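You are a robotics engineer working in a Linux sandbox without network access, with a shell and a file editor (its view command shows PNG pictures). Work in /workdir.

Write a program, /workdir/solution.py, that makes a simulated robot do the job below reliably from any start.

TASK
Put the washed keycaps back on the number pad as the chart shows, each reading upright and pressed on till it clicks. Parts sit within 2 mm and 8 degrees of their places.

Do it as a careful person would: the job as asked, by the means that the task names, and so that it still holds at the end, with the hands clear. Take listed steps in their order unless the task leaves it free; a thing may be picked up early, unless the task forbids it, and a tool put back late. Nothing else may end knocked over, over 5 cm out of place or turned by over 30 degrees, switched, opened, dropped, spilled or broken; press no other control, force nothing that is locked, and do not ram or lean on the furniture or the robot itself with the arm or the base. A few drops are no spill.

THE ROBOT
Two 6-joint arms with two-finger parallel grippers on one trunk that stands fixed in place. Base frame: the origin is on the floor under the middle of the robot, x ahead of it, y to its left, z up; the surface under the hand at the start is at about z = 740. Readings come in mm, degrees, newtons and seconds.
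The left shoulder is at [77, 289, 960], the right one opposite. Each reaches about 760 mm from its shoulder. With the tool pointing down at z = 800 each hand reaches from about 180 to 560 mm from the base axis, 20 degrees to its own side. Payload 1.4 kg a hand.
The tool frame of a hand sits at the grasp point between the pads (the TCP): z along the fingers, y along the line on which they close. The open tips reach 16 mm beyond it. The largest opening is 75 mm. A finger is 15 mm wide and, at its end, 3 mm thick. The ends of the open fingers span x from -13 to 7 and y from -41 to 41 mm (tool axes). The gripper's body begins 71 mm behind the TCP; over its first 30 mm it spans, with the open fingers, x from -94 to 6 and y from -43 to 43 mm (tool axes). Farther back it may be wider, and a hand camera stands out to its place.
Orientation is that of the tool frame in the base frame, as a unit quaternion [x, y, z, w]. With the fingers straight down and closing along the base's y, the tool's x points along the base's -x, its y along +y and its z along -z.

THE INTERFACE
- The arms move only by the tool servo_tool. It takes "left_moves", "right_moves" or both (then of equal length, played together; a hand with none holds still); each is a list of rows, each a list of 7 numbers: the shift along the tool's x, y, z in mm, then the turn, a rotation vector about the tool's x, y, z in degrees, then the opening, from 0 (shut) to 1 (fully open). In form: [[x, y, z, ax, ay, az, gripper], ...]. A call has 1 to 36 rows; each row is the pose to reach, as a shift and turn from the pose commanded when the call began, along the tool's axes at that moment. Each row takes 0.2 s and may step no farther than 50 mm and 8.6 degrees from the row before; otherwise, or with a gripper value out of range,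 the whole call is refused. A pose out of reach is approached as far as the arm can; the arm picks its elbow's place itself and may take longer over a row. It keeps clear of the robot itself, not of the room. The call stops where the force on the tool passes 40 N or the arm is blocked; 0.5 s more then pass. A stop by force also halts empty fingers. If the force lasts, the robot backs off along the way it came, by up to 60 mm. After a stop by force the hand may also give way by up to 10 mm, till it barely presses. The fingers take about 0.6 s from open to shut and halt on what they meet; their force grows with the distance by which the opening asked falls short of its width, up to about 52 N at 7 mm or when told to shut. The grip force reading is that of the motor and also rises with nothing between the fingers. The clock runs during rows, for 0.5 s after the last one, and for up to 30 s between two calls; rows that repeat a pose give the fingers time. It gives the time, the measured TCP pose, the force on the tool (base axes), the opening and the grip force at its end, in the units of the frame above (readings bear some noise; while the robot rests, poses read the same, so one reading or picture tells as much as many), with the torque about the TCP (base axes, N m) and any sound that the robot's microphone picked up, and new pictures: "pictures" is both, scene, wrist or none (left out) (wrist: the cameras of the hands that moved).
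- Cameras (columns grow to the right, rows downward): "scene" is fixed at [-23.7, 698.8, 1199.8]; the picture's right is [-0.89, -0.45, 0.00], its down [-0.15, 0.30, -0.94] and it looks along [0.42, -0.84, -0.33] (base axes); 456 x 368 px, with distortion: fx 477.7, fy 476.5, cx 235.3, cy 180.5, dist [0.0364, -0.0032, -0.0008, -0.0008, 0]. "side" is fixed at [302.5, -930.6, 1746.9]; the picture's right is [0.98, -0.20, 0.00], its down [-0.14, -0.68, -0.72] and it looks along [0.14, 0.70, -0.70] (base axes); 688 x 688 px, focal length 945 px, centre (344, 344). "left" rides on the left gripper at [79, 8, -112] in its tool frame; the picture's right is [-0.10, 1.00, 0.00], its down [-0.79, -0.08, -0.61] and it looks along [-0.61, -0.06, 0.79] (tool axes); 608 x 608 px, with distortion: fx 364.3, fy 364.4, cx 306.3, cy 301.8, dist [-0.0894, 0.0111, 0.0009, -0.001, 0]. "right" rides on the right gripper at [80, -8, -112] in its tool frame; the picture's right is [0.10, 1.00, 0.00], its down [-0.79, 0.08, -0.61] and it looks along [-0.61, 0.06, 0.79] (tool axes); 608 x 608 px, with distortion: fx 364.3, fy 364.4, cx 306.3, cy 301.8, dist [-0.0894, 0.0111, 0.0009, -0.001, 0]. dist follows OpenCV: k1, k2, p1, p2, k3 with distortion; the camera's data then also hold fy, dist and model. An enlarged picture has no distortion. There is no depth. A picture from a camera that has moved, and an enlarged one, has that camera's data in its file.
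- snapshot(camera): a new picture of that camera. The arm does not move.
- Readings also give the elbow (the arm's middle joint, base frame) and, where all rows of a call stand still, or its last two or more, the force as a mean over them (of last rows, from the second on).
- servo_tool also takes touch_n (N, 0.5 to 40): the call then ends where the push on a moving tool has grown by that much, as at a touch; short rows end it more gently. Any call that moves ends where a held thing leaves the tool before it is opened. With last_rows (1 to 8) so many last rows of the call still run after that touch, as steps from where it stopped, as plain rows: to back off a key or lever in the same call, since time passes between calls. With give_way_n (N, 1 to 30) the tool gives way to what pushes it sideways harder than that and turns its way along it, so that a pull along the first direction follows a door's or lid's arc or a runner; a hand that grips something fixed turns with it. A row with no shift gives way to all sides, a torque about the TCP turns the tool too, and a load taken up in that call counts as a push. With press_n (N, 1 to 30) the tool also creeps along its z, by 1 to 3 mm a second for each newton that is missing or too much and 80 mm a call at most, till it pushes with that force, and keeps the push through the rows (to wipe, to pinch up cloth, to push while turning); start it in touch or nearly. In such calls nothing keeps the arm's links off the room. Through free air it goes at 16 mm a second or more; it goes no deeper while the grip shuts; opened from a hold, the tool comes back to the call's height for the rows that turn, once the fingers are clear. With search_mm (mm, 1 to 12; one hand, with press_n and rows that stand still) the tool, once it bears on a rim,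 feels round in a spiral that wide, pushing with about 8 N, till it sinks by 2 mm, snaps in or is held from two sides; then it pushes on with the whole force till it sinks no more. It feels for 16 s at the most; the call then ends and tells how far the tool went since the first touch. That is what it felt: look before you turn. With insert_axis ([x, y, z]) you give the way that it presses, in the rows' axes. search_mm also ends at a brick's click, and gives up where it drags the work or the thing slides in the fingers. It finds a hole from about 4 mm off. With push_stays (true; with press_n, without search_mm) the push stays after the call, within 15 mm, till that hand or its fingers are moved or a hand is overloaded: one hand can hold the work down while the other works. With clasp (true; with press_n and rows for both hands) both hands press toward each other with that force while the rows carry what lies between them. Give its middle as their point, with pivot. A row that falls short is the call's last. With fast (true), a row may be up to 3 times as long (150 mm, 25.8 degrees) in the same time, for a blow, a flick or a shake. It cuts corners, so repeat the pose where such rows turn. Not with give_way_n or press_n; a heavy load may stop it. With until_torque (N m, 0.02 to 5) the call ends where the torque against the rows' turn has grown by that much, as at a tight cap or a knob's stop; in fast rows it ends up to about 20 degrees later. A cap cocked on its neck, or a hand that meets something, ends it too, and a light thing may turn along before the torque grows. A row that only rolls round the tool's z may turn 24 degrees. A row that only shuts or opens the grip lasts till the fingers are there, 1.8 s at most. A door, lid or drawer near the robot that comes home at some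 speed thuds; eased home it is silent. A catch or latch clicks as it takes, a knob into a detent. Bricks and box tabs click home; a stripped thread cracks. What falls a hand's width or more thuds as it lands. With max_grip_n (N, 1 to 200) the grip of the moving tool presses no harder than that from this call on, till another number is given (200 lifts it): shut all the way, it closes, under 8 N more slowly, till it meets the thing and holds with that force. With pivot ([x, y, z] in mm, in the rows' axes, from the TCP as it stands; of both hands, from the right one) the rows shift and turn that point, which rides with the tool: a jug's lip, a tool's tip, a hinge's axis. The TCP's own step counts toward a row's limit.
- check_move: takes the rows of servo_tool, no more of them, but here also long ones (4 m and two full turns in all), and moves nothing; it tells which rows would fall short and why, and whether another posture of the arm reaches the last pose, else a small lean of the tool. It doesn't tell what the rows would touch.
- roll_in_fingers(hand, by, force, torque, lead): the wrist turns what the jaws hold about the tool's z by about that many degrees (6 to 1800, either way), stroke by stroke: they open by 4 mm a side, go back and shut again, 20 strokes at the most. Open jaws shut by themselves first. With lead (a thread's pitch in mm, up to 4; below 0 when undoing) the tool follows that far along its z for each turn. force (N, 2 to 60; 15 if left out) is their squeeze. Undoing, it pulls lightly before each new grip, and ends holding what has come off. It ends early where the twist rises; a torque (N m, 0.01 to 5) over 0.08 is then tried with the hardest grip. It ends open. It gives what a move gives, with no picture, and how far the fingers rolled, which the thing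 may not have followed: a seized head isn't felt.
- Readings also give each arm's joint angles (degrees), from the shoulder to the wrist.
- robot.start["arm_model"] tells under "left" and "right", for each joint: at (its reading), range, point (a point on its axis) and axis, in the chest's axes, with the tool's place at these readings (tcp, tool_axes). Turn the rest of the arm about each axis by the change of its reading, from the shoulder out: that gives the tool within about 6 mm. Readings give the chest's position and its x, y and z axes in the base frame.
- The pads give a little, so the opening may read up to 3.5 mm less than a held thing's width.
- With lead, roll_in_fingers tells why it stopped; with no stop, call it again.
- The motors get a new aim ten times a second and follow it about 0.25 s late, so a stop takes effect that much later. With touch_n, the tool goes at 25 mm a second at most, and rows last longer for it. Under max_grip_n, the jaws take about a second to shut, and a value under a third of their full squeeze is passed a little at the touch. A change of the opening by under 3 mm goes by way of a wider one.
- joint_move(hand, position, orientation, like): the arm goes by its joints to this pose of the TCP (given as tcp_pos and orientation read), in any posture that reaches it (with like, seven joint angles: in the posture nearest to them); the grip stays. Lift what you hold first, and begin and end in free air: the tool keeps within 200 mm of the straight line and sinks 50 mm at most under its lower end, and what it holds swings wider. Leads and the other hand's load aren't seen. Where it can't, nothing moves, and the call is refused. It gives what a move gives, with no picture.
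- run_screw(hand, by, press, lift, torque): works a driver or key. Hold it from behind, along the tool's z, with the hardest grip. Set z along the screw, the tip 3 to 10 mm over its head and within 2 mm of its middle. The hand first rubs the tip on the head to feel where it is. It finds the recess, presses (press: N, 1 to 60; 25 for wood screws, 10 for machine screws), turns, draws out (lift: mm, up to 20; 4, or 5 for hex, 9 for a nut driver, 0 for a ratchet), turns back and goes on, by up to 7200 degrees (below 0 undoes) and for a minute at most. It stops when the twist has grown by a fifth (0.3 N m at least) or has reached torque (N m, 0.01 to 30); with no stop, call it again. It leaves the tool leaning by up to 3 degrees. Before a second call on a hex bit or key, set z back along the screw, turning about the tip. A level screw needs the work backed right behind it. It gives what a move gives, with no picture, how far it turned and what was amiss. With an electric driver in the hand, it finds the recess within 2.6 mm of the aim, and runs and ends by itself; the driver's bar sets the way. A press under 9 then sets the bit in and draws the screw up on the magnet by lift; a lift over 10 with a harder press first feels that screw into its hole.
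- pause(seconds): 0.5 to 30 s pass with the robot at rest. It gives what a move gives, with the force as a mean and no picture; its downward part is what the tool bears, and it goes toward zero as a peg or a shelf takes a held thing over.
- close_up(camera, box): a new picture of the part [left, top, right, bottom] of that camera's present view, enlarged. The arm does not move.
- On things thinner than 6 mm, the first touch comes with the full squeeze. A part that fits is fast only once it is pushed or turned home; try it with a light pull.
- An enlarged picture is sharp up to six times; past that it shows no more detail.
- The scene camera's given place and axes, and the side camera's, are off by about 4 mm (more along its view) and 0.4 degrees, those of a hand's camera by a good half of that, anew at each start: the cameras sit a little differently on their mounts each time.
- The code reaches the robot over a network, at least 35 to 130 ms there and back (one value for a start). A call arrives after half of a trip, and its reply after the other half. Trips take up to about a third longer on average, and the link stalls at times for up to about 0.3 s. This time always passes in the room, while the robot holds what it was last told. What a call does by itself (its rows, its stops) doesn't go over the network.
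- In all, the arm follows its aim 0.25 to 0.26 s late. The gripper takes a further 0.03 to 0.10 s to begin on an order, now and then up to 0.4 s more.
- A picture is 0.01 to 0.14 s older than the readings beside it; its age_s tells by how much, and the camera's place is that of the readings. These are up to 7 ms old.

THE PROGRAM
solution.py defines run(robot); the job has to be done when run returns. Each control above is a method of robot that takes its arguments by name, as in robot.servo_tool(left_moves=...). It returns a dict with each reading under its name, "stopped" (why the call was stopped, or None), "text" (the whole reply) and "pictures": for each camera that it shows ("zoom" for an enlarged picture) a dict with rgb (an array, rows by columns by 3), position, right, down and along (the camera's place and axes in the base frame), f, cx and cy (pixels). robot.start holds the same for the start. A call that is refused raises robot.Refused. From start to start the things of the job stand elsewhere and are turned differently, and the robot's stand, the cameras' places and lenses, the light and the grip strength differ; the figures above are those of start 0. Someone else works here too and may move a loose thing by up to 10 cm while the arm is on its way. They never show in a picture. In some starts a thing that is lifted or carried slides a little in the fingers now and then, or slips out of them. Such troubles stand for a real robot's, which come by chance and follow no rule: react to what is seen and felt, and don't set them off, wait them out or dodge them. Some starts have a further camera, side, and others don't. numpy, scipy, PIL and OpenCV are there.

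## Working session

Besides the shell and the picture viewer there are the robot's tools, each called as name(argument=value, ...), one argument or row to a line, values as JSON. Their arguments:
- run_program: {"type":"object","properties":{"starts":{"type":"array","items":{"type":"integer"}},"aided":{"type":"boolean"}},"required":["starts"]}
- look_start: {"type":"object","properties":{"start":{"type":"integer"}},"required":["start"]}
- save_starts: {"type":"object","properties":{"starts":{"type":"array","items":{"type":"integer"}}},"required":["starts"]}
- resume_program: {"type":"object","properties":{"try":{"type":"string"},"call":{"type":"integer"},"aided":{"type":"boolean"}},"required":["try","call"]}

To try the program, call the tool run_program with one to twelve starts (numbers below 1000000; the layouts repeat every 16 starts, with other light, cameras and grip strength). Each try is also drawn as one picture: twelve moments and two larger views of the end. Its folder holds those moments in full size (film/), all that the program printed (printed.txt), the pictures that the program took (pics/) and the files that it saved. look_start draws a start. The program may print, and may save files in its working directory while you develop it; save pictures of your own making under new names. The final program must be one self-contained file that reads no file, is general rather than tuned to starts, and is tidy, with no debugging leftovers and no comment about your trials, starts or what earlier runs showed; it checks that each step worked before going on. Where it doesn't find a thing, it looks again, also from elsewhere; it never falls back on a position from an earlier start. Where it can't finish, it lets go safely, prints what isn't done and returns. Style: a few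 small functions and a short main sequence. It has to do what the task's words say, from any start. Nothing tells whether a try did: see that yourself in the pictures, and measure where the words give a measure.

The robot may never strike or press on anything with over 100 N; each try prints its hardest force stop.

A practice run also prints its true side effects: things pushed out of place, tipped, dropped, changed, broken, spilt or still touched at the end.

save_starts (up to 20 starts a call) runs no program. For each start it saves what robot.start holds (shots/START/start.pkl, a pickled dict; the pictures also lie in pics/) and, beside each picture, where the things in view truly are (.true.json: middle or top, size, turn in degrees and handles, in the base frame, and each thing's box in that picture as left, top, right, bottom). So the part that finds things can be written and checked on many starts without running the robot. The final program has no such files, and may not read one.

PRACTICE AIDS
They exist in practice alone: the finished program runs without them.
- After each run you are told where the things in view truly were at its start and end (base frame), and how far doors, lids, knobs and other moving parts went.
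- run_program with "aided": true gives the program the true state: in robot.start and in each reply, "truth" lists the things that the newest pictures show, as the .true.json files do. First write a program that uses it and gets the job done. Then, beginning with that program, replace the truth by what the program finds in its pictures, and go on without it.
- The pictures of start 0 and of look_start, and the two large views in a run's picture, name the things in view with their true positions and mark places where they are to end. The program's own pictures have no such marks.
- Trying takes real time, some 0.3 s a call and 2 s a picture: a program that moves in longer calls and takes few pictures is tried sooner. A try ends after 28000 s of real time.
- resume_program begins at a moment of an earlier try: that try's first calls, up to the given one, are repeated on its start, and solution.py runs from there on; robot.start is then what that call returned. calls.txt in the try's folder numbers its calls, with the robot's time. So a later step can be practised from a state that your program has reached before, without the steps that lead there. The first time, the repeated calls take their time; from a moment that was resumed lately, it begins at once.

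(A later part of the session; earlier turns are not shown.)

```bash
cd /workdir && sed -n 800,1170p solution.py
```

```text
    return None


def search_board(bench, near, lost, radius):
    """Look over the board and the bench round a point till no more caps are missing than were lost."""
    unseen = apply(bench.pad, list(product(range(-420, 421, 30), range(-200, 221, 30), [-20])))
    unseen = np.array(sorted(unseen, key=lambda point: norm(point - near)))
    while bench.missing > lost and len(unseen) and norm((unseen[0] - near)[:2]) < radius:
        point, unseen = unseen[0], unseen[1:]
        if not (hand := bench.aim_at(point, 170, bench.chance.uniform(-15, 15))):
            continue
        view, lookout, fingers = hand.look(point, 500), hand.pose, hand.fingers()
        covered = [hidden(view, unseen + (x, y, 0), fingers) for x, y in product((-25, 25), repeat=2)]
        unseen = unseen[np.any(covered, axis=0) | (norm(unseen - point, axis=1) > 220)]
        known = [apply(bench.pad, 1.12 * np.vstack(PAD_PARTS))] + [cap.scaled(1.3) for cap in bench.caps]
        for spot in cap_spots(view, known):
            in_sight = norm(spot - point) < 250 and not hidden(view, spot[None], fingers)[0]
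            if in_sight and spot[0] > BASE_X and bench.bring(hand, lookout):
                bench.note(examine(bench, hand, spot))


def search_pad(bench, near, lost, radius):
    """Look likewise for caps that lie loose on the pad or against it."""
    spots = apply(bench.pad, list(product(range(-60, 61, 24), range(-58, 63, 24), [0])))
    spots[:, 2] += 6 - bench.altitude(spots)
    swing = bench.chance.uniform(-60, 60)
    for spot in sorted(spots, key=lambda spot: norm(spot - near)):
        if bench.missing > lost and norm((spot - near)[:2]) < radius:
            hand = bench.aim_at((spot + bench.pad[:3, 3]) / 2, 80, swing)
            bench.note(hand and examine(bench, hand, spot))


def search(bench, near, lost):
    """Find a cap again that was last near a point, in ever wider circles."""
    for radius in (30, 100, 900):
        search_board(bench, near, lost, radius + 60)
        search_pad(bench, near, lost, radius)


def survey(bench):
    """Look everywhere for the caps that are missing, twice over."""
    for look in (search_board, search_board, search_pad, search_pad):
        look(bench, bench.pad[:3, 3], 0, 900)


# ---------------------------------------------------------------- planning

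Grasp = namedtuple("Grasp", "hand pose opening pitch flaw")
PITCHES = [*range(-30, -5, 5), *range(10, 55, 5)]  # fingers that stand square to a cap hold it badly
BEST_PITCH = 11


def on_pad(cap):
    return cap.middle[2] > BOARD_Z + 12


def askew(cap):
    """Whether a cap doesn't simply stand on the board or the bench."""
    return cap.key is None or tilt(cap.pose) > 10 or on_pad(cap)


def spare_height(cap):
    """How much higher than usual a cap can still be pinched."""
    return cap.points[:, 2].max() - cap.middle[2] - 2.5


def grasps(bench, cap, axes, edge=0, margin=10, most_lift=1):
    """The ways to pinch a cap with the very tips, closing along one of these axes."""
    for hand, axis in product(bench.hands, [axis for axis in axes if abs(axis[2]) < 0.55]):
        width = np.ptp(cap.points @ axis)
        outline = np.vstack([hand.outline(width + margin), hand.outline(width + 2)])
        skew = np.degrees(np.arccos(min(1, abs(axis @ cap.pose[:3, :3]).max())))
        level = turn(z=np.degrees(np.arctan2(-axis[0], axis[1]))) @ turn(x=np.degrees(np.arcsin(axis[2])))
        for pitch in PITCHES:
            pose = (frame(cap.middle + (0, 0, 1.5 + abs(pitch) / 50)) @ level @ turn(y=180 - pitch)
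                    @ shift(-(edge or np.clip(pitch / 8, -2.5, 2.5)), 0, 1 + skew / 25))
            headroom = hand.above_base(pose, outline)
            lift = max(0, 0.6 - bench.clearance(apply(pose, outline)), 0.1 - headroom)
            if lift < most_lift and bench.admits(hand, shift(z=lift) @ pose, outline):
                flaw = skew + 10 * lift + 6 * abs(edge) + 3 * (10 - margin) + max(0, 15 - headroom)
                yield Grasp(hand, shift(z=min(lift, spare_height(cap))) @ pose, width + margin, pitch, flaw)


def strain(hand, pose):
    """How awkward a pose is for the arm."""
    azimuth, _, elbow, _, _, roll = joints(hand.side, pose)
    return max(0, 55 - elbow) / 2 + max(0, abs(roll) - 90) / 5 + max(0, abs(azimuth) - 55) / 3


def plan_seating(bench, cap):
    """The best grasp with which a cap can go straight to its stem, or None."""
    cap = cap._replace(pose=frame(cap.pose[:3, 3], (0, 0, yaw(cap.pose))))
    motion = cap_on(bench.pad, cap.key, 10).pose @ inv(cap.pose)

    def arrives(grasp):
        hand, end = grasp.hand, motion @ grasp.pose
        return (-20 <= grasp.pitch <= 30 and bench.admits(hand, end, hand.outline(25))
                and all(hand.reaches(end @ turn(x=roll), 1) for roll in (-3, 3)))

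    def cost(grasp):
        effort = strain(grasp.hand, grasp.pose) / 2 + strain(grasp.hand, motion @ grasp.pose)
        return effort + abs(grasp.pitch - BEST_PITCH) + grasp.flaw + bench.whim(cap)

    options = grasps(bench, cap, [*cap.pose[:3, :2].T, *-cap.pose[:3, :2].T])
    return min(filter(arrives, options), key=cost, default=None)


def releases(bench, hand, opening):
    """The poses in which a hand can put a cap down on a free spot of the board."""
    room = cv2.distanceTransform(np.uint8(abs(bench.heights - BOARD_Z) < 1), cv2.DIST_L2, 5)
    spots = np.array(list(product(range(250, 460, 10), range(-300, 301, 10), [BOARD_Z + 6])))
    column, row = bench.cells(spots).T
    outline, poses = hand.outline(opening), []
    for x, y in ((310, 70), (370, 170)):
        merits = np.minimum(room[row, column], 55) - norm(spots[:, :2] - (x, y * hand.side), axis=1) / 5
        poses += [frame(spots[merits.argmax()]) @ pointing(heading, pitch)
                  for heading, pitch in product(range(0, 360, 15), PITCHES)]
    return [pose for pose in poses if bench.admits(hand, pose, outline)]


def choose_release(bench, poses, held):
    """The release that leaves a held cap most nearly upright and turned like the pad, and its cost."""
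    poses = np.array(poses)
    ends = inv(bench.pad) @ poses @ held.pose
    tilts, pitches = np.degrees(np.arccos(np.clip([ends[:, 2, 2], -poses[:, 2, 2]], -1, 1)))
    costs = np.maximum(tilts - 10, tilts / 2) + 0.3 * pitches - 15 * ends[:, 0, 0] * (tilts < 45)
    return costs.min(), poses[costs.argmin()]


def plan_shifting(bench, cap):
    """The best grasp with which to put a cap down again in a handier place and attitude, or None."""
    axes = [*cap.pose[:3, :3].T, *-cap.pose[:3, :3].T] + [turn(z=z)[:3, 0] for z in range(0, 360, 15)]
    drops = {hand: releases(bench, hand, 35) for hand in bench.hands}

    def cost(grasp):
        outcome = choose_release(bench, drops[grasp.hand], cap.moved(inv(grasp.pose)))[0]
        effort = strain(grasp.hand, grasp.pose) + 0.3 * abs(grasp.pitch - BEST_PITCH)
        return outcome + effort + grasp.flaw + bench.whim(cap)

    spare = spare_height(cap)
    options = [grasp for edge in (0, 5, -5) for grasp in grasps(bench, cap, axes, edge, 10, spare)]
    if on_pad(cap):  # as a last resort the fingertips feel their way into the gaps between caps
        options += grasps(bench, cap, axes, 0, 4, spare + 4)
    return min((grasp for grasp in options if drops[grasp.hand]), key=cost, default=None)


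# ---------------------------------------------------------------- handling

class Lost(Exception):
    """What the hands steer by can't be seen, so it isn't safe to go on."""


def before(view, cap, others):
    """The shapes of the other caps that may hide a part of this one."""
    eye = view.pose[:3, 3]
    return [other.points for other in others if norm(other.middle - eye) < norm(cap.middle - eye) + 1]


def pick(bench, cap, grasp):
    """Close in on a cap by sight and lift it. Gives the cap in the hand's frame, or None."""
    hand, seen = grasp.hand, cap
    hand.opening = grasp.opening + 12
    if not bench.bring(hand, shift(z=22) @ grasp.pose):
        return None
    for height, leeway, gain in ((8, 8, 1), (0.5, 4, 0.9), (0, 3, 0.5), (0, 3, 0.5), (0, 3, 0.5)):
        view = hand.look(seen.middle, 50 + 20 * cap.long)
        covers = hand.fingers() + before(view, seen, bench.caps)
        seen = track_cap(view, seen, covers, leeway) or (seen if height == 0 else None)
        if seen is None or not seen.matches(cap, 15, 12):
            return None
        goal = frame(seen.middle - cap.middle + (0, 0, height)) @ grasp.pose
        miss = (hand.pose - goal)[:3, 3]
        if norm(miss[:2]) < 1.8 and -1.2 < miss[2] < 0.7:
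            break
        hand.opening = grasp.opening
        hand.glide(frame((1 - gain) * miss) @ goal)
    if norm(miss) > 4:
        return None
    hand.grip(0)
    held = seen.moved(inv(hand.pose))
    hand.glide(shift(z=20) @ hand.pose, 8)
    return held.moved(shift(y=-held.middle[1])) if hand.holds else None


def let_go(hand, gap):
    hand.grip(hand.width + gap)
    hand.glide(shift(z=22) @ hand.pose, 6)


def set_down(bench, hand, held):
    """Put a held cap on a free spot of the board."""
    goal = choose_release(bench, releases(bench, hand, hand.width + 14) or [hand.pose], held)[1]
    shape = apply(goal, np.vstack([held.points, hand.outline(30)]))
    goal = shift(z=1 - bench.clearance(shape)) @ goal
    if hand.travel(shift(z=10) @ goal):
        hand.glide(goal)
    let_go(hand, 14)


def way_in(bench, held):
    """How far beside its stem to aim a held cap, at what height to line it up and at which to let go.

    It keeps a little off a neighbour on a finger's side; between two it is let go before the fingers wedge.
    """
    hand = inv(held.pose)
    sides = {np.sign(way @ hand[:3, 1]) for way in (STEMS[key] - STEMS[held.key] for key in bench.seated)
             if 15 < abs(way @ hand[:3, 1]) < 30 and norm(np.cross(way, hand[:3, 1])) < 14}
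    tips_clear = SEATED_Z + CAP_HEIGHT + 0.7 - hand[2, 3] + 5 * abs(hand[2, 0])
    lining = max(3, tips_clear + 0.7) if sides else 3
    return -0.3 * sum(sides) * hand[:2, 1], lining, tips_clear if len(sides) == 2 else RESTING_Z


def insert(bench, hand, held, ink):
    """Lower a held cap on to its stem by sight. Tells if it got there without sliding or jamming."""
    pad, height = bench.pad, 16
    hover = cap_on(pad, held.key, height).pose @ inv(held.pose)
    if not (hand.reaches(hover, 0) and hand.travel(hover)):
        return False
    aim, lining, release = way_in(bench, held)
    for leeway in [6] + [3] * 13:
        cap, guess = held.moved(hand.pose), frame((pad - bench.pad)[:3, 3]) @ bench.pad
        view = hand.look(cap.middle, 95)
        pad = track_pad(view, guess, bench.seated, hand.fingers() + [cap.points], leeway)
        if pad is None or has_slid(ink, view, cap):
            return False
        place = apply(inv(pad), cap.pose[:3, 3]) - STEMS[held.key]
        miss, above = place[:2] - aim, place[2]
        if height == release and norm(miss) < 1.3 and above < max(2.5, release + 1.5):
            jammed = hand.push > 2.5 and above > RESTING_Z + 0.7
            return not jammed or bench.handled[held.key] > MOST_TRIES / 3
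        if hand.push > 6 and above > 4:
            return False
        if above > 13 or above > lining + 3 and norm(miss) > 1.6:
            height = 10
        else:
            height = release if above < lining + 3 and norm(miss) < 0.9 else lining
        goal = cap_on(pad @ shift(*aim + 0.4 * miss * (above < 13)), held.key, height)
        hand.glide(goal.pose @ inv(held.pose), 2.5)
    return False


def press(hand, cap):
    """Push on a cap with the shut fingertips till it clicks or they skid. Tells if it stood firm."""
    lowest = apply(hand.pose, (np.clip(-30 * hand.pose[2, 0], -4, 4), 0, 0))
    top = frame(apply(cap.pose, (0, 0, CAP_HEIGHT)) - lowest) @ hand.pose
    hand.opening, snaps = 3, hand.sounds["snap"]
    hand.glide(shift(z=12) @ top)
    hand.glide(shift(z=5) @ top)
    if hand.width > 6:
        return False
    for pushed in range(10, 36, 5):
        hand.glide(shift(z=-10) @ top if pushed == 10 else shift(z=-5) @ hand.pose, 2.5)
        if hand.sounds["snap"] > snaps or hand.push > MOST_PRESS_N or norm((hand.pose - top)[:2, 3]) > 5:
            break
    firm = hand.push > MOST_PRESS_N
    hand.glide(shift(z=pushed + 15) @ hand.pose, 10)
    return firm


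def fasten(bench, key, hands):
    """Press a cap if it is seen to sit upright on its own stem. Tells if it is fast then."""
    expected, snaps, misses = cap_on(bench.pad, key).middle, bench.sounds["snap"], 0
    for swing in (0, 40, -40):
        if not (hand := bench.aim_at(expected, 35, swing, hands=hands)):
            continue
        view = hand.look(expected, 95)
        if (pad := track_pad(view, bench.pad, bench.seated | {key}, hand.fingers(), 6)) is None:
            misses += 1
            continue
        place, others = cap_on(pad, key, RESTING_Z), [cap_on(pad, other) for other in bench.seated]
        cap = track_cap(view, place, hand.fingers() + before(view, place, others), 2)
        if cap and cap.matches(place, 4, 12):
            was_fast = press(hand, place) and cap.matches(cap_on(pad, key), 2, 6)
            return was_fast or bench.sounds["snap"] > snaps
    if misses == 3:
        raise Lost("the number pad is no longer in its place")
    return False


def seat(bench, key, hands=None):
    """Press a cap on and note the outcome. Tells if it is seated."""
    bench.seated.discard(key)
    if fasten(bench, key, hands):
        bench.seated.add(key)
    bench.map_heights()
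    return key in bench.seated


def mend(bench, near):
    """If seated caps were heard to pop, press them again, the nearest first, till those are found."""
    due = bench.sounds.pop("pop", 0) + bench.sounds["snap"] - len(bench.seated)
    for key in sorted(bench.seated, key=lambda key: norm(cap_on(bench.pad, key).middle - near)):
        if bench.sounds["snap"] - len(bench.seated) < due:
            seat(bench, key)


def carry(bench, cap, grasp, direct):
    """Take a cap to its stem or, failing that, to a free spot. Gives where it left the fingers."""
    hand = grasp.hand
    if (held := pick(bench, cap, grasp)) is None:
        return cap.middle
    try:
        view = hand.look(apply(hand.pose, held.middle), 50 + 20 * cap.long)
        seen = track_cap(view, held.moved(hand.pose), hand.fingers(), 4)
        held = seen.moved(inv(hand.pose)) if seen else held
        if seen and direct and insert(bench, hand, held, ink_on(view, seen.pose, seen.long)):
            let_go(hand, 4.5)
            seat(bench, cap.key, [hand])
            return cap_on(bench.pad, cap.key).middle
    finally:
        if hand.holds:
            set_down(bench, hand, held)
    return hand.pose[:3, 3]


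def handle(bench, cap):
    """Bring a cap a step nearer to being seated. Gives where it was last."""
    bench.forget(cap)
    bench.handled[cap.key] += 1
    if cap.key and cap.matches(cap_on(bench.pad, cap.key), 7, 12) and seat(bench, cap.key):
        return cap.middle
    direct = None if askew(cap) else plan_seating(bench, cap)
    grasp = direct or plan_shifting(bench, cap)
    return carry(bench, cap, grasp, bool(direct)) if grasp else cap.middle


def next_cap(bench):
    """Caps that need righting come first; then row by row, so that a finger always has room."""
    def rank(cap):
        put_off = 0 if on_pad(cap) else bench.handled[cap.key] // 4
        return put_off, -1 if askew(cap) else "".join(CHART).rindex(cap.key)

    hopeful = [cap for cap in bench.loose if bench.handled[cap.key] < MOST_TRIES]
    return min(hopeful, key=rank, default=None) if bench.handled.total() < MOST_TRIES_IN_ALL else None


def place_caps(bench):
    """Work through the loose caps, looking again for each that ends up anywhere but on its stem."""
    while cap := next_cap(bench):
        lost = bench.missing
        near = handle(bench, cap)
        mend(bench, near)
        search(bench, near, lost)


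def finish(bench):
    """Let go, take the hands clear and say what is left to do."""
    for hand in bench.hands:
        hand.opening = FULL_OPENING
        hand.park()
    left = " ".join(key for key in STEMS if key not in bench.seated).replace("=", "Enter")
    print("Not pressed on: " + left if left else "All keycaps are pressed on.")


def run(robot):
    bench = Bench(robot)
    try:
        if not any(locate_pad(bench) and calibrate(bench) for _ in range(2)):
            raise Lost("the number pad or the fingertips can't be made out")
        for _ in range(3):
            survey(bench)
            place_caps(bench)
    except (Lost, robot.Refused) as reason:
        print("Stopped:", reason)
    finish(bench)
```

run_program(
  starts=[480000,480001,480002,480003,480004,480005,480006,480007,480008,480009,480010,480011],
)

```text
start 480000: the program ran to its end; ended at 827 s after 602 calls; force stops 0; side effects: none; picture: runs/022_start480000/film.png
truly, at the start (base frame, mm): seven keycap middle [423.0, -130.0, 753.0], turned -178.0 degrees; eight keycap middle [611.0, -96.0, 753.0], turned -146.0 degrees; nine keycap middle [490.0, -222.0, 753.0], turned 11.0 degrees; minus keycap middle [334.0, 68.0, 753.0], turned 66.0 degrees; four keycap middle [450.0, -225.0, 753.0], turned 21.0 degrees; five keycap middle [352.0, -165.0, 753.0], turned -78.0 degrees; six keycap middle [517.0, 69.0, 753.0], turned -180.0 degrees; plus keycap middle [508.0, 176.0, 753.0], turned 57.0 degrees; one keycap middle [319.0, -50.0, 753.0], turned 150.0 degrees; two keycap middle [287.0, 18.0, 753.0], turned 65.0 degrees; three keycap middle [648.0, 19.0, 745.0], turned 88.0 degrees; enter keycap middle [440.0, -76.0, 753.0], turned -71.0 degrees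; zero keycap middle [387.0, -212.0, 753.0], turned 79.0 degrees; percent keycap middle [305.0, -128.0, 753.0], turned -164.0 degrees; point keycap middle [390.0, 20.0, 753.0], turned -59.0 degrees; green work board middle [454.0, 0.0, 746.0], turned -90.0 degrees
truly, at the end (base frame, mm): seven keycap middle [504.0, 29.0, 772.0], turned -90.0 degrees; eight keycap middle [504.0, 9.0, 772.0], turned -90.0 degrees; nine keycap middle [504.0, -10.0, 772.0], turned -88.0 degrees; minus keycap middle [504.0, -29.0, 772.0], turned -91.0 degrees; four keycap middle [485.0, 29.0, 772.0], turned -88.0 degrees; five keycap middle [485.0, 9.0, 772.0], turned -90.0 degrees; six keycap middle [485.0, -10.0, 772.0], turned -90.0 degrees; plus keycap middle [485.0, -29.0, 772.0], turned -90.0 degrees; one keycap middle [466.0, 29.0, 772.0], turned -91.0 degrees; two keycap middle [466.0, 10.0, 772.0], turned -89.0 degrees; three keycap middle [466.0, -10.0, 772.0], turned -91.0 degrees; enter keycap middle [456.0, -29.0, 772.0], turned -89.0 degrees; zero keycap middle [447.0, 29.0, 772.0], turned -89.0 degrees; percent keycap middle [447.0, 10.0, 772.0], turned -89.0 degrees; point keycap middle [447.0, -10.0, 772.0], turned -90.0 degrees
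All keycaps are pressed on.

start 480001: the program ran to its end; ended at 940 s after 659 calls; force stops 0; side effects: none; picture: runs/022_start480001/film.png
truly, at the start (base frame, mm): seven keycap middle [334.0, 149.0, 753.0], turned -90.0 degrees; eight keycap middle [316.0, 274.0, 753.0], turned 159.0 degrees; nine keycap middle [499.0, 293.0, 753.0], turned 52.0 degrees; minus keycap middle [480.0, 329.0, 753.0], turned 2.0 degrees; four keycap middle [577.0, 54.0, 753.0], turned 86.0 degrees; five keycap middle [335.0, -106.0, 753.0], turned 122.0 degrees; six keycap middle [574.0, -151.0, 753.0], turned 55.0 degrees; plus keycap middle [510.0, 217.0, 753.0], turned -103.0 degrees; one keycap middle [585.0, 153.0, 753.0], turned 164.0 degrees; two keycap middle [611.0, 89.0, 753.0], turned 30.0 degrees; three keycap middle [415.0, -88.0, 753.0], turned 7.0 degrees; enter keycap middle [327.0, 106.0, 753.0], turned -101.0 degrees; zero keycap middle [529.0, -124.0, 753.0], turned -10.0 degrees; percent keycap middle [395.0, 32.0, 753.0], turned -29.0 degrees; point keycap middle [324.0, 45.0, 753.0], turned -65.0 degrees; green work board middle [454.0, 100.0, 746.0], turned -90.0 degrees
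truly, at the end (base frame, mm): seven keycap middle [504.0, 129.0, 772.0], turned -91.0 degrees; eight keycap middle [504.0, 110.0, 772.0], turned -89.0 degrees; nine keycap middle [504.0, 91.0, 772.0], turned -90.0 degrees; minus keycap middle [504.0, 72.0, 772.0], turned -88.0 degrees; four keycap middle [485.0, 129.0, 772.0], turned -88.0 degrees; five keycap middle [485.0, 110.0, 772.0], turned -92.0 degrees; six keycap middle [485.0, 91.0, 772.0], turned -88.0 degrees; plus keycap middle [485.0, 72.0, 772.0], turned -89.0 degrees; one keycap middle [466.0, 129.0, 772.0], turned -89.0 degrees; two keycap middle [466.0, 110.0, 772.0], turned -90.0 degrees; three keycap middle [466.0, 91.0, 772.0], turned -89.0 degrees; enter keycap middle [456.0, 72.0, 772.0], turned -87.0 degrees; zero keycap middle [447.0, 129.0, 772.0], turned -90.0 degrees; percent keycap middle [447.0, 110.0, 772.0], turned -87.0 degrees; point keycap middle [447.0, 91.0, 772.0], turned -91.0 degrees; green work board middle [454.0, 100.0, 746.0], turned -90.0 degrees
All keycaps are pressed on.

start 480002: the program ran to its end; ended at 797 s after 584 calls; force stops 0; side effects: none; picture: runs/022_start480002/film.png
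truly, at the start (base frame, mm): seven keycap middle [307.0, -134.0, 753.0], turned 145.0 degrees; eight keycap middle [264.0, -58.0, 753.0], turned -155.0 degrees; nine keycap middle [394.0, -79.0, 753.0], turned -168.0 degrees; minus keycap middle [258.0, 38.0, 753.0], turned 99.0 degrees; four keycap middle [461.0, 141.0, 753.0], turned -105.0 degrees; five keycap middle [296.0, 133.0, 753.0], turned 161.0 degrees; six keycap middle [547.0, 147.0, 753.0], turned 42.0 degrees; plus keycap middle [236.0, 86.0, 753.0], turned 151.0 degrees; one keycap middle [551.0, 92.0, 753.0], turned -132.0 degrees; two keycap middle [458.0, 306.0, 753.0], turned 96.0 degrees; three keycap middle [340.0, 27.0, 753.0], turned -113.0 degrees; enter keycap middle [308.0, -47.0, 753.0], turned -159.0 degrees; zero keycap middle [356.0, 255.0, 753.0], turned 147.0 degrees; percent keycap middle [569.0, -16.0, 753.0], turned 140.0 degrees; point keycap middle [499.0, 141.0, 753.0], turned 35.0 degrees; green work board middle [404.0, 50.0, 746.0], turned -90.0 degrees
truly, at the end (base frame, mm): seven keycap middle [454.0, 79.0, 772.0], turned -90.0 degrees; eight keycap middle [454.0, 60.0, 772.0], turned -90.0 degrees; nine keycap middle [454.0, 41.0, 772.0], turned -89.0 degrees; minus keycap middle [454.0, 22.0, 772.0], turned -88.0 degrees; four keycap middle [435.0, 79.0, 772.0], turned -90.0 degrees; five keycap middle [435.0, 60.0, 772.0], turned -91.0 degrees; six keycap middle [435.0, 41.0, 772.0], turned -88.0 degrees; plus keycap middle [435.0, 22.0, 772.0], turned -88.0 degrees; one keycap middle [416.0, 79.0, 772.0], turned -90.0 degrees; two keycap middle [416.0, 60.0, 772.0], turned -88.0 degrees; three keycap middle [416.0, 41.0, 772.0], turned -88.0 degrees; enter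 keycap middle [406.0, 22.0, 772.0], turned -90.0 degrees; zero keycap middle [397.0, 79.0, 772.0], turned -90.0 degrees; percent keycap middle [397.0, 60.0, 772.0], turned -90.0 degrees; point keycap middle [397.0, 41.0, 772.0], turned -89.0 degrees
All keycaps are pressed on.

start 480003: the program ran to its end; ended at 819 s after 606 calls; force stops 0; side effects: none; picture: runs/022_start480003/film.png
truly, at the start (base frame, mm): seven keycap middle [343.0, -215.0, 753.0], turned -166.0 degrees; eight keycap middle [251.0, 76.0, 753.0], turned -30.0 degrees; nine keycap middle [292.0, 136.0, 753.0], turned -70.0 degrees; minus keycap middle [609.0, 67.0, 745.0], turned 179.0 degrees; four keycap middle [511.0, -73.0, 753.0], turned 168.0 degrees; five keycap middle [299.0, 172.0, 753.0], turned -17.0 degrees; six keycap middle [260.0, -43.0, 753.0], turned 33.0 degrees; plus keycap middle [345.0, -26.0, 753.0], turned -172.0 degrees; one keycap middle [273.0, -180.0, 753.0], turned 58.0 degrees; two keycap middle [442.0, 70.0, 753.0], turned -3.0 degrees; three keycap middle [549.0, -120.0, 753.0], turned -47.0 degrees; enter keycap middle [346.0, 162.0, 753.0], turned -65.0 degrees; zero keycap middle [412.0, -198.0, 753.0], turned 0.0 degrees; percent keycap middle [426.0, -156.0, 753.0], turned -85.0 degrees; point keycap middle [601.0, -82.0, 745.0], turned -57.0 degrees; number pad middle [429.0, 0.0, 759.0], turned -90.0 degrees
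truly, at the end (base frame, mm): seven keycap middle [454.0, 29.0, 772.0], turned -90.0 degrees; eight keycap middle [454.0, 10.0, 772.0], turned -88.0 degrees; nine keycap middle [454.0, -9.0, 772.0], turned -90.0 degrees; minus keycap middle [454.0, -28.0, 772.0], turned -90.0 degrees; four keycap middle [435.0, 29.0, 772.0], turned -93.0 degrees; five keycap middle [435.0, 10.0, 772.0], turned -90.0 degrees; six keycap middle [435.0, -9.0, 772.0], turned -90.0 degrees; plus keycap middle [435.0, -28.0, 772.0], turned -90.0 degrees; one keycap middle [416.0, 29.0, 772.0], turned -90.0 degrees; two keycap middle [416.0, 10.0, 772.0], turned -89.0 degrees; three keycap middle [416.0, -9.0, 772.0], turned -88.0 degrees; enter keycap middle [406.0, -28.0, 772.0], turned -89.0 degrees; zero keycap middle [397.0, 29.0, 772.0], turned -90.0 degrees; percent keycap middle [397.0, 10.0, 772.0], turned -90.0 degrees; point keycap middle [397.0, -9.0, 772.0], turned -89.0 degrees
All keycaps are pressed on.

start 480004: the program ran to its end; ended at 896 s after 630 calls; force stops 0; side effects: none; picture: runs/022_start480004/film.png
truly, at the start (base frame, mm): seven keycap middle [594.0, -10.0, 753.0], turned 121.0 degrees; eight keycap middle [526.0, 208.0, 753.0], turned -25.0 degrees; nine keycap middle [340.0, -64.0, 753.0], turned -170.0 degrees; minus keycap middle [580.0, 152.0, 753.0], turned -153.0 degrees; four keycap middle [337.0, -237.0, 753.0], turned -43.0 degrees; five keycap middle [475.0, -272.0, 753.0], turned 127.0 degrees; six keycap middle [482.0, 112.0, 753.0], turned 1.0 degrees; plus keycap middle [385.0, -128.0, 753.0], turned 82.0 degrees; one keycap middle [389.0, -252.0, 753.0], turned 6.0 degrees; two keycap middle [337.0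, 142.0, 753.0], turned 131.0 degrees; three keycap middle [430.0, -153.0, 753.0], turned -35.0 degrees; enter keycap middle [659.0, 65.0, 745.0], turned -180.0 degrees; zero keycap middle [390.0, 55.0, 753.0], turned 134.0 degrees; percent keycap middle [531.0, 146.0, 753.0], turned 5.0 degrees; point keycap middle [612.0, -265.0, 753.0], turned -70.0 degrees; green work board middle [454.0, -50.0, 746.0], turned -90.0 degrees
truly, at the end (base frame, mm): seven keycap middle [504.0, -21.0, 772.0], turned -90.0 degrees; eight keycap middle [504.0, -40.0, 772.0], turned -87.0 degrees; nine keycap middle [504.0, -59.0, 772.0], turned -90.0 degrees; minus keycap middle [504.0, -78.0, 772.0], turned -89.0 degrees; four keycap middle [485.0, -21.0, 772.0], turned -90.0 degrees; five keycap middle [485.0, -40.0, 772.0], turned -88.0 degrees; six keycap middle [485.0, -59.0, 772.0], turned -89.0 degrees; plus keycap middle [485.0, -78.0, 772.0], turned -91.0 degrees; one keycap middle [466.0, -21.0, 772.0], turned -90.0 degrees; two keycap middle [466.0, -40.0, 772.0], turned -91.0 degrees; three keycap middle [466.0, -59.0, 772.0], turned -89.0 degrees; enter keycap middle [457.0, -78.0, 772.0], turned -89.0 degrees; zero keycap middle [447.0, -21.0, 772.0], turned -93.0 degrees; percent keycap middle [447.0, -40.0, 772.0], turned -88.0 degrees; point keycap middle [447.0, -59.0, 772.0], turned -89.0 degrees
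All keycaps are pressed on.

start 480005: the program ran to its end; ended at 790 s after 542 calls; force stops 0; side effects: none; picture: runs/022_start480005/film.png
truly, at the start (base frame, mm): seven keycap middle [525.0, 223.0, 753.0], turned -178.0 degrees; eight keycap middle [232.0, 119.0, 753.0], turned 18.0 degrees; nine keycap middle [505.0, 32.0, 753.0], turned 174.0 degrees; minus keycap middle [311.0, 207.0, 753.0], turned 93.0 degrees; four keycap middle [539.0, -92.0, 750.0], turned 99.0 degrees; five keycap middle [180.0, 114.0, 753.0], turned -61.0 degrees; six keycap middle [244.0, -226.0, 753.0], turned -118.0 degrees; plus keycap middle [392.0, -97.0, 753.0], turned 89.0 degrees; one keycap middle [252.0, -89.0, 753.0], turned 33.0 degrees; two keycap middle [498.0, 161.0, 753.0], turned 145.0 degrees; three keycap middle [555.0, -173.0, 745.0], turned 93.0 degrees; enter keycap middle [250.0, -28.0, 753.0], turned -95.0 degrees; zero keycap middle [469.0, 25.0, 753.0], turned -161.0 degrees; percent keycap middle [501.0, -219.0, 753.0], turned 19.0 degrees; point keycap middle [491.0, -121.0, 753.0], turned 108.0 degrees; number pad middle [379.0, 0.0, 759.0], turned -90.0 degrees
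truly, at the end (base frame, mm): seven keycap middle [404.0, 29.0, 772.0], turned -90.0 degrees; eight keycap middle [404.0, 10.0, 772.0], turned -90.0 degrees; nine keycap middle [404.0, -9.0, 772.0], turned -89.0 degrees; minus keycap middle [404.0, -28.0, 772.0], turned -89.0 degrees; four keycap middle [385.0, 29.0, 772.0], turned -89.0 degrees; five keycap middle [385.0, 10.0, 772.0], turned -89.0 degrees; six keycap middle [385.0, -9.0, 772.0], turned -91.0 degrees; plus keycap middle [385.0, -28.0, 772.0], turned -91.0 degrees; one keycap middle [366.0, 29.0, 772.0], turned -90.0 degrees; two keycap middle [366.0, 10.0, 772.0], turned -88.0 degrees; three keycap middle [366.0, -9.0, 772.0], turned -91.0 degrees; enter keycap middle [356.0, -28.0, 772.0], turned -90.0 degrees; zero keycap middle [347.0, 29.0, 772.0], turned -90.0 degrees; percent keycap middle [347.0, 10.0, 772.0], turned -91.0 degrees; point keycap middle [347.0, -9.0, 772.0], turned -91.0 degrees
All keycaps are pressed on.

start 480006: the program ran to its end; ended at 742 s after 542 calls; force stops 0; side effects: none; picture: runs/022_start480006/film.png
truly, at the start (base frame, mm): seven keycap middle [311.0, 134.0, 753.0], turned -79.0 degrees; eight keycap middle [298.0, -43.0, 753.0], turned 118.0 degrees; nine keycap middle [454.0, 14.0, 753.0], turned 130.0 degrees; minus keycap middle [529.0, -162.0, 753.0], turned -108.0 degrees; four keycap middle [344.0, -223.0, 753.0], turned 152.0 degrees; five keycap middle [207.0, 35.0, 753.0], turned 147.0 degrees; six keycap middle [376.0, -103.0, 753.0], turned -107.0 degrees; plus keycap middle [292.0, 205.0, 753.0], turned 178.0 degrees; one keycap middle [458.0, -191.0, 753.0], turned -61.0 degrees; two keycap middle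 [517.0, -110.0, 753.0], turned 31.0 degrees; three keycap middle [558.0, 176.0, 745.0], turned -46.0 degrees; enter keycap middle [255.0, 45.0, 753.0], turned -179.0 degrees; zero keycap middle [493.0, 98.0, 753.0], turned -113.0 degrees; percent keycap middle [501.0, -216.0, 753.0], turned -171.0 degrees; point keycap middle [356.0, 206.0, 753.0], turned -5.0 degrees; number pad middle [379.0, 0.0, 759.0], turned -90.0 degrees
truly, at the end (base frame, mm): seven keycap middle [404.0, 29.0, 772.0], turned -90.0 degrees; eight keycap middle [404.0, 10.0, 772.0], turned -90.0 degrees; nine keycap middle [404.0, -9.0, 772.0], turned -89.0 degrees; minus keycap middle [404.0, -28.0, 772.0], turned -90.0 degrees; four keycap middle [385.0, 29.0, 772.0], turned -91.0 degrees; five keycap middle [385.0, 10.0, 772.0], turned -89.0 degrees; six keycap middle [385.0, -9.0, 772.0], turned -90.0 degrees; plus keycap middle [385.0, -28.0, 772.0], turned -92.0 degrees; one keycap middle [366.0, 29.0, 772.0], turned -90.0 degrees; two keycap middle [366.0, 10.0, 772.0], turned -89.0 degrees; three keycap middle [366.0, -9.0, 772.0], turned -91.0 degrees; enter keycap middle [356.0, -28.0, 772.0], turned -89.0 degrees; zero keycap middle [347.0, 29.0, 772.0], turned -90.0 degrees; percent keycap middle [347.0, 10.0, 772.0], turned -92.0 degrees; point keycap middle [347.0, -9.0, 772.0], turned -89.0 degrees
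All keycaps are pressed on.

start 480007: the program ran to its end; ended at 813 s after 569 calls; force stops 0; side effects: none; picture: runs/022_start480007/film.png
truly, at the start (base frame, mm): seven keycap middle [473.0, -177.0, 753.0], turned 121.0 degrees; eight keycap middle [389.0, -35.0, 753.0], turned 10.0 degrees; nine keycap middle [559.0, -39.0, 753.0], turned -21.0 degrees; minus keycap middle [513.0, 80.0, 753.0], turned -58.0 degrees; four keycap middle [292.0, -306.0, 753.0], turned 20.0 degrees; five keycap middle [528.0, -252.0, 753.0], turned -11.0 degrees; six keycap middle [519.0, -326.0, 753.0], turned 177.0 degrees; plus keycap middle [660.0, -195.0, 745.0], turned -174.0 degrees; one keycap middle [333.0, -187.0, 753.0], turned 179.0 degrees; two keycap middle [556.0, -151.0, 753.0], turned -146.0 degrees; three keycap middle [423.0, -179.0, 753.0], turned 170.0 degrees; enter keycap middle [323.0, -58.0, 753.0], turned 109.0 degrees; zero keycap middle [640.0, -146.0, 750.0], turned -105.0 degrees; percent keycap middle [445.0, 134.0, 753.0], turned 163.0 degrees; point keycap middle [359.0, -106.0, 753.0], turned 32.0 degrees; green work board middle [454.0, -100.0, 746.0], turned -90.0 degrees
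truly, at the end (base frame, mm): seven keycap middle [504.0, -72.0, 772.0], turned -90.0 degrees; eight keycap middle [504.0, -91.0, 772.0], turned -88.0 degrees; nine keycap middle [504.0, -110.0, 772.0], turned -91.0 degrees; minus keycap middle [504.0, -129.0, 772.0], turned -86.0 degrees; four keycap middle [485.0, -72.0, 772.0], turned -90.0 degrees; five keycap middle [485.0, -91.0, 772.0], turned -88.0 degrees; six keycap middle [485.0, -110.0, 772.0], turned -91.0 degrees; plus keycap middle [485.0, -129.0, 772.0], turned -93.0 degrees; one keycap middle [466.0, -72.0, 772.0], turned -90.0 degrees; two keycap middle [466.0, -91.0, 772.0], turned -90.0 degrees; three keycap middle [466.0, -110.0, 772.0], turned -92.0 degrees; enter keycap middle [457.0, -129.0, 772.0], turned -89.0 degrees; zero keycap middle [447.0, -72.0, 772.0], turned -92.0 degrees; percent keycap middle [447.0, -91.0, 772.0], turned -90.0 degrees; point keycap middle [447.0, -110.0, 772.0], turned -89.0 degrees; green work board middle [454.0, -100.0, 746.0], turned -90.0 degrees
All keycaps are pressed on.

start 480008: the program ran to its end; ended at 1126 s after 776 calls; force stops 0; side effects: none; picture: runs/022_start480008/film.png
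truly, at the start (base frame, mm): seven keycap middle [596.0, 129.0, 753.0], turned 135.0 degrees; eight keycap middle [571.0, 208.0, 753.0], turned 117.0 degrees; nine keycap middle [354.0, 40.0, 753.0], turned -92.0 degrees; minus keycap middle [550.0, 52.0, 753.0], turned 168.0 degrees; four keycap middle [262.0, -68.0, 753.0], turned -104.0 degrees; five keycap middle [523.0, 131.0, 753.0], turned 124.0 degrees; six keycap middle [447.0, 192.0, 753.0], turned 48.0 degrees; plus keycap middle [427.0, 123.0, 753.0], turned 79.0 degrees; one keycap middle [390.0, 12.0, 753.0], turned 56.0 degrees; two keycap middle [604.0, -160.0, 750.0], turned -114.0 degrees; three keycap middle [383.0, 69.0, 753.0], turned 27.0 degrees; enter keycap middle [490.0, 169.0, 753.0], turned -133.0 degrees; zero keycap middle [414.0, -50.0, 753.0], turned 65.0 degrees; percent keycap middle [498.0, -174.0, 753.0], turned 153.0 degrees; point keycap middle [510.0, -248.0, 752.0], turned -179.0 degrees; number pad middle [515.0, -21.0, 759.0], turned -135.0 degrees
truly, at the end (base frame, mm): seven keycap middle [554.0, -18.0, 772.0], turned -135.0 degrees; eight keycap middle [540.0, -31.0, 772.0], turned -135.0 degrees; nine keycap middle [527.0, -45.0, 772.0], turned -135.0 degrees; minus keycap middle [513.0, -58.0, 772.0], turned -135.0 degrees; four keycap middle [540.0, -4.0, 772.0], turned -135.0 degrees; five keycap middle [527.0, -18.0, 772.0], turned -135.0 degrees; six keycap middle [513.0, -31.0, 772.0], turned -138.0 degrees; plus keycap middle [500.0, -45.0, 772.0], turned -134.0 degrees; one keycap middle [527.0, 9.0, 772.0], turned -135.0 degrees; two keycap middle [513.0, -4.0, 772.0], turned -136.0 degrees; three keycap middle [500.0, -18.0, 772.0], turned -134.0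 degrees; enter keycap middle [480.0, -25.0, 772.0], turned -132.0 degrees; zero keycap middle [513.0, 23.0, 772.0], turned -135.0 degrees; percent keycap middle [500.0, 9.0, 772.0], turned -139.0 degrees; point keycap middle [486.0, -4.0, 772.0], turned -137.0 degrees
All keycaps are pressed on.

start 480009: the program ran to its end; ended at 867 s after 639 calls; force stops 0; side effects: none; picture: runs/022_start480009/film.png
truly, at the start (base frame, mm): seven keycap middle [287.0, -167.0, 753.0], turned -104.0 degrees; eight keycap middle [447.0, 191.0, 753.0], turned -41.0 degrees; nine keycap middle [340.0, -257.0, 753.0], turned 136.0 degrees; minus keycap middle [605.0, 163.0, 753.0], turned -140.0 degrees; four keycap middle [596.0, -112.0, 753.0], turned 86.0 degrees; five keycap middle [578.0, -306.0, 753.0], turned 100.0 degrees; six keycap middle [378.0, 81.0, 753.0], turned -62.0 degrees; plus keycap middle [611.0, -233.0, 753.0], turned 135.0 degrees; one keycap middle [325.0, -41.0, 753.0], turned -124.0 degrees; two keycap middle [454.0, -194.0, 753.0], turned 22.0 degrees; three keycap middle [392.0, -105.0, 753.0], turned -76.0 degrees; enter keycap middle [617.0, 91.0, 753.0], turned 89.0 degrees; zero keycap middle [406.0, -149.0, 753.0], turned -105.0 degrees; percent keycap middle [283.0, -207.0, 753.0], turned -25.0 degrees; point keycap middle [484.0, 161.0, 753.0], turned 75.0 degrees; green work board middle [454.0, -50.0, 746.0], turned -90.0 degrees
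truly, at the end (base frame, mm): seven keycap middle [504.0, -21.0, 772.0], turned -90.0 degrees; eight keycap middle [504.0, -40.0, 772.0], turned -87.0 degrees; nine keycap middle [504.0, -59.0, 772.0], turned -89.0 degrees; minus keycap middle [504.0, -78.0, 772.0], turned -90.0 degrees; four keycap middle [485.0, -21.0, 772.0], turned -90.0 degrees; five keycap middle [485.0, -40.0, 772.0], turned -93.0 degrees; six keycap middle [485.0, -59.0, 772.0], turned -91.0 degrees; plus keycap middle [485.0, -78.0, 772.0], turned -90.0 degrees; one keycap middle [466.0, -21.0, 772.0], turned -90.0 degrees; two keycap middle [466.0, -40.0, 772.0], turned -89.0 degrees; three keycap middle [466.0, -59.0, 772.0], turned -91.0 degrees; enter keycap middle [456.0, -78.0, 772.0], turned -90.0 degrees; zero keycap middle [447.0, -21.0, 772.0], turned -92.0 degrees; percent keycap middle [447.0, -40.0, 772.0], turned -88.0 degrees; point keycap middle [447.0, -59.0, 772.0], turned -88.0 degrees
All keycaps are pressed on.

start 480010: the program ran to its end; ended at 744 s after 515 calls; force stops 0; side effects: none; picture: runs/022_start480010/film.png
truly, at the start (base frame, mm): seven keycap middle [304.0, 113.0, 753.0], turned -155.0 degrees; eight keycap middle [393.0, -133.0, 753.0], turned -174.0 degrees; nine keycap middle [510.0, 25.0, 753.0], turned -55.0 degrees; minus keycap middle [493.0, 223.0, 753.0], turned 8.0 degrees; four keycap middle [246.0, -196.0, 753.0], turned 10.0 degrees; five keycap middle [257.0, 28.0, 753.0], turned 173.0 degrees; six keycap middle [499.0, 79.0, 753.0], turned -112.0 degrees; plus keycap middle [234.0, -14.0, 753.0], turned 35.0 degrees; one keycap middle [331.0, 151.0, 753.0], turned -45.0 degrees; two keycap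 middle [205.0, 117.0, 753.0], turned -92.0 degrees; three keycap middle [522.0, -35.0, 753.0], turned -121.0 degrees; enter keycap middle [227.0, 239.0, 753.0], turned -43.0 degrees; zero keycap middle [314.0, 271.0, 753.0], turned -27.0 degrees; percent keycap middle [297.0, -165.0, 753.0], turned -180.0 degrees; point keycap middle [367.0, 275.0, 753.0], turned -94.0 degrees; number pad middle [379.0, 50.0, 759.0], turned -90.0 degrees
truly, at the end (base frame, mm): seven keycap middle [404.0, 79.0, 772.0], turned -90.0 degrees; eight keycap middle [404.0, 60.0, 772.0], turned -90.0 degrees; nine keycap middle [404.0, 41.0, 772.0], turned -91.0 degrees; minus keycap middle [404.0, 22.0, 772.0], turned -90.0 degrees; four keycap middle [385.0, 79.0, 772.0], turned -90.0 degrees; five keycap middle [385.0, 60.0, 772.0], turned -89.0 degrees; six keycap middle [385.0, 41.0, 772.0], turned -90.0 degrees; plus keycap middle [385.0, 22.0, 772.0], turned -89.0 degrees; one keycap middle [366.0, 79.0, 772.0], turned -88.0 degrees; two keycap middle [366.0, 60.0, 772.0], turned -92.0 degrees; three keycap middle [366.0, 41.0, 772.0], turned -93.0 degrees; enter keycap middle [356.0, 22.0, 772.0], turned -92.0 degrees; zero keycap middle [347.0, 79.0, 772.0], turned -89.0 degrees; percent keycap middle [347.0, 60.0, 772.0], turned -91.0 degrees; point keycap middle [347.0, 41.0, 772.0], turned -90.0 degrees; number pad middle [379.0, 50.0, 759.0], turned -90.0 degrees
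All keycaps are pressed on.

start 480011: the program ran to its end; ended at 779 s after 531 calls; force stops 0; side effects: none; picture: runs/022_start480011/film.png
truly, at the start (base frame, mm): seven keycap middle [545.0, -131.0, 745.0], turned 12.0 degrees; eight keycap middle [239.0, -1.0, 753.0], turned -156.0 degrees; nine keycap middle [282.0, 142.0, 753.0], turned 175.0 degrees; minus keycap middle [455.0, -216.0, 753.0], turned -69.0 degrees; four keycap middle [415.0, -346.0, 753.0], turned 74.0 degrees; five keycap middle [333.0, -360.0, 753.0], turned -19.0 degrees; six keycap middle [361.0, -176.0, 753.0], turned -151.0 degrees; plus keycap middle [397.0, 3.0, 753.0], turned -20.0 degrees; one keycap middle [298.0, -97.0, 753.0], turned 11.0 degrees; two keycap middle [431.0, 129.0, 753.0], turned -28.0 degrees; three keycap middle [458.0, -133.0, 753.0], turned 132.0 degrees; enter keycap middle [242.0, -148.0, 753.0], turned 12.0 degrees; zero keycap middle [262.0, -75.0, 753.0], turned -22.0 degrees; percent keycap middle [306.0, -62.0, 753.0], turned 100.0 degrees; point keycap middle [537.0, 69.0, 751.0], turned -33.0 degrees; number pad middle [379.0, -100.0, 759.0], turned -90.0 degrees
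truly, at the end (base frame, mm): seven keycap middle [404.0, -71.0, 772.0], turned -90.0 degrees; eight keycap middle [404.0, -90.0, 772.0], turned -90.0 degrees; nine keycap middle [404.0, -109.0, 772.0], turned -90.0 degrees; minus keycap middle [404.0, -128.0, 772.0], turned -90.0 degrees; four keycap middle [385.0, -71.0, 772.0], turned -90.0 degrees; five keycap middle [385.0, -90.0, 772.0], turned -88.0 degrees; six keycap middle [385.0, -109.0, 772.0], turned -88.0 degrees; plus keycap middle [385.0, -128.0, 772.0], turned -88.0 degrees; one keycap middle [366.0, -71.0, 772.0], turned -90.0 degrees; two keycap middle [366.0, -90.0, 772.0], turned -89.0 degrees; three keycap middle [366.0, -109.0, 772.0], turned -91.0 degrees; enter keycap middle [356.0, -128.0, 772.0], turned -89.0 degrees; zero keycap middle [347.0, -71.0, 772.0], turned -90.0 degrees; percent keycap middle [347.0, -90.0, 772.0], turned -87.0 degrees; point keycap middle [347.0, -109.0, 772.0], turned -90.0 degrees; green work board middle [354.0, -100.0, 746.0], turned -90.0 degrees
All keycaps are pressed on.
```

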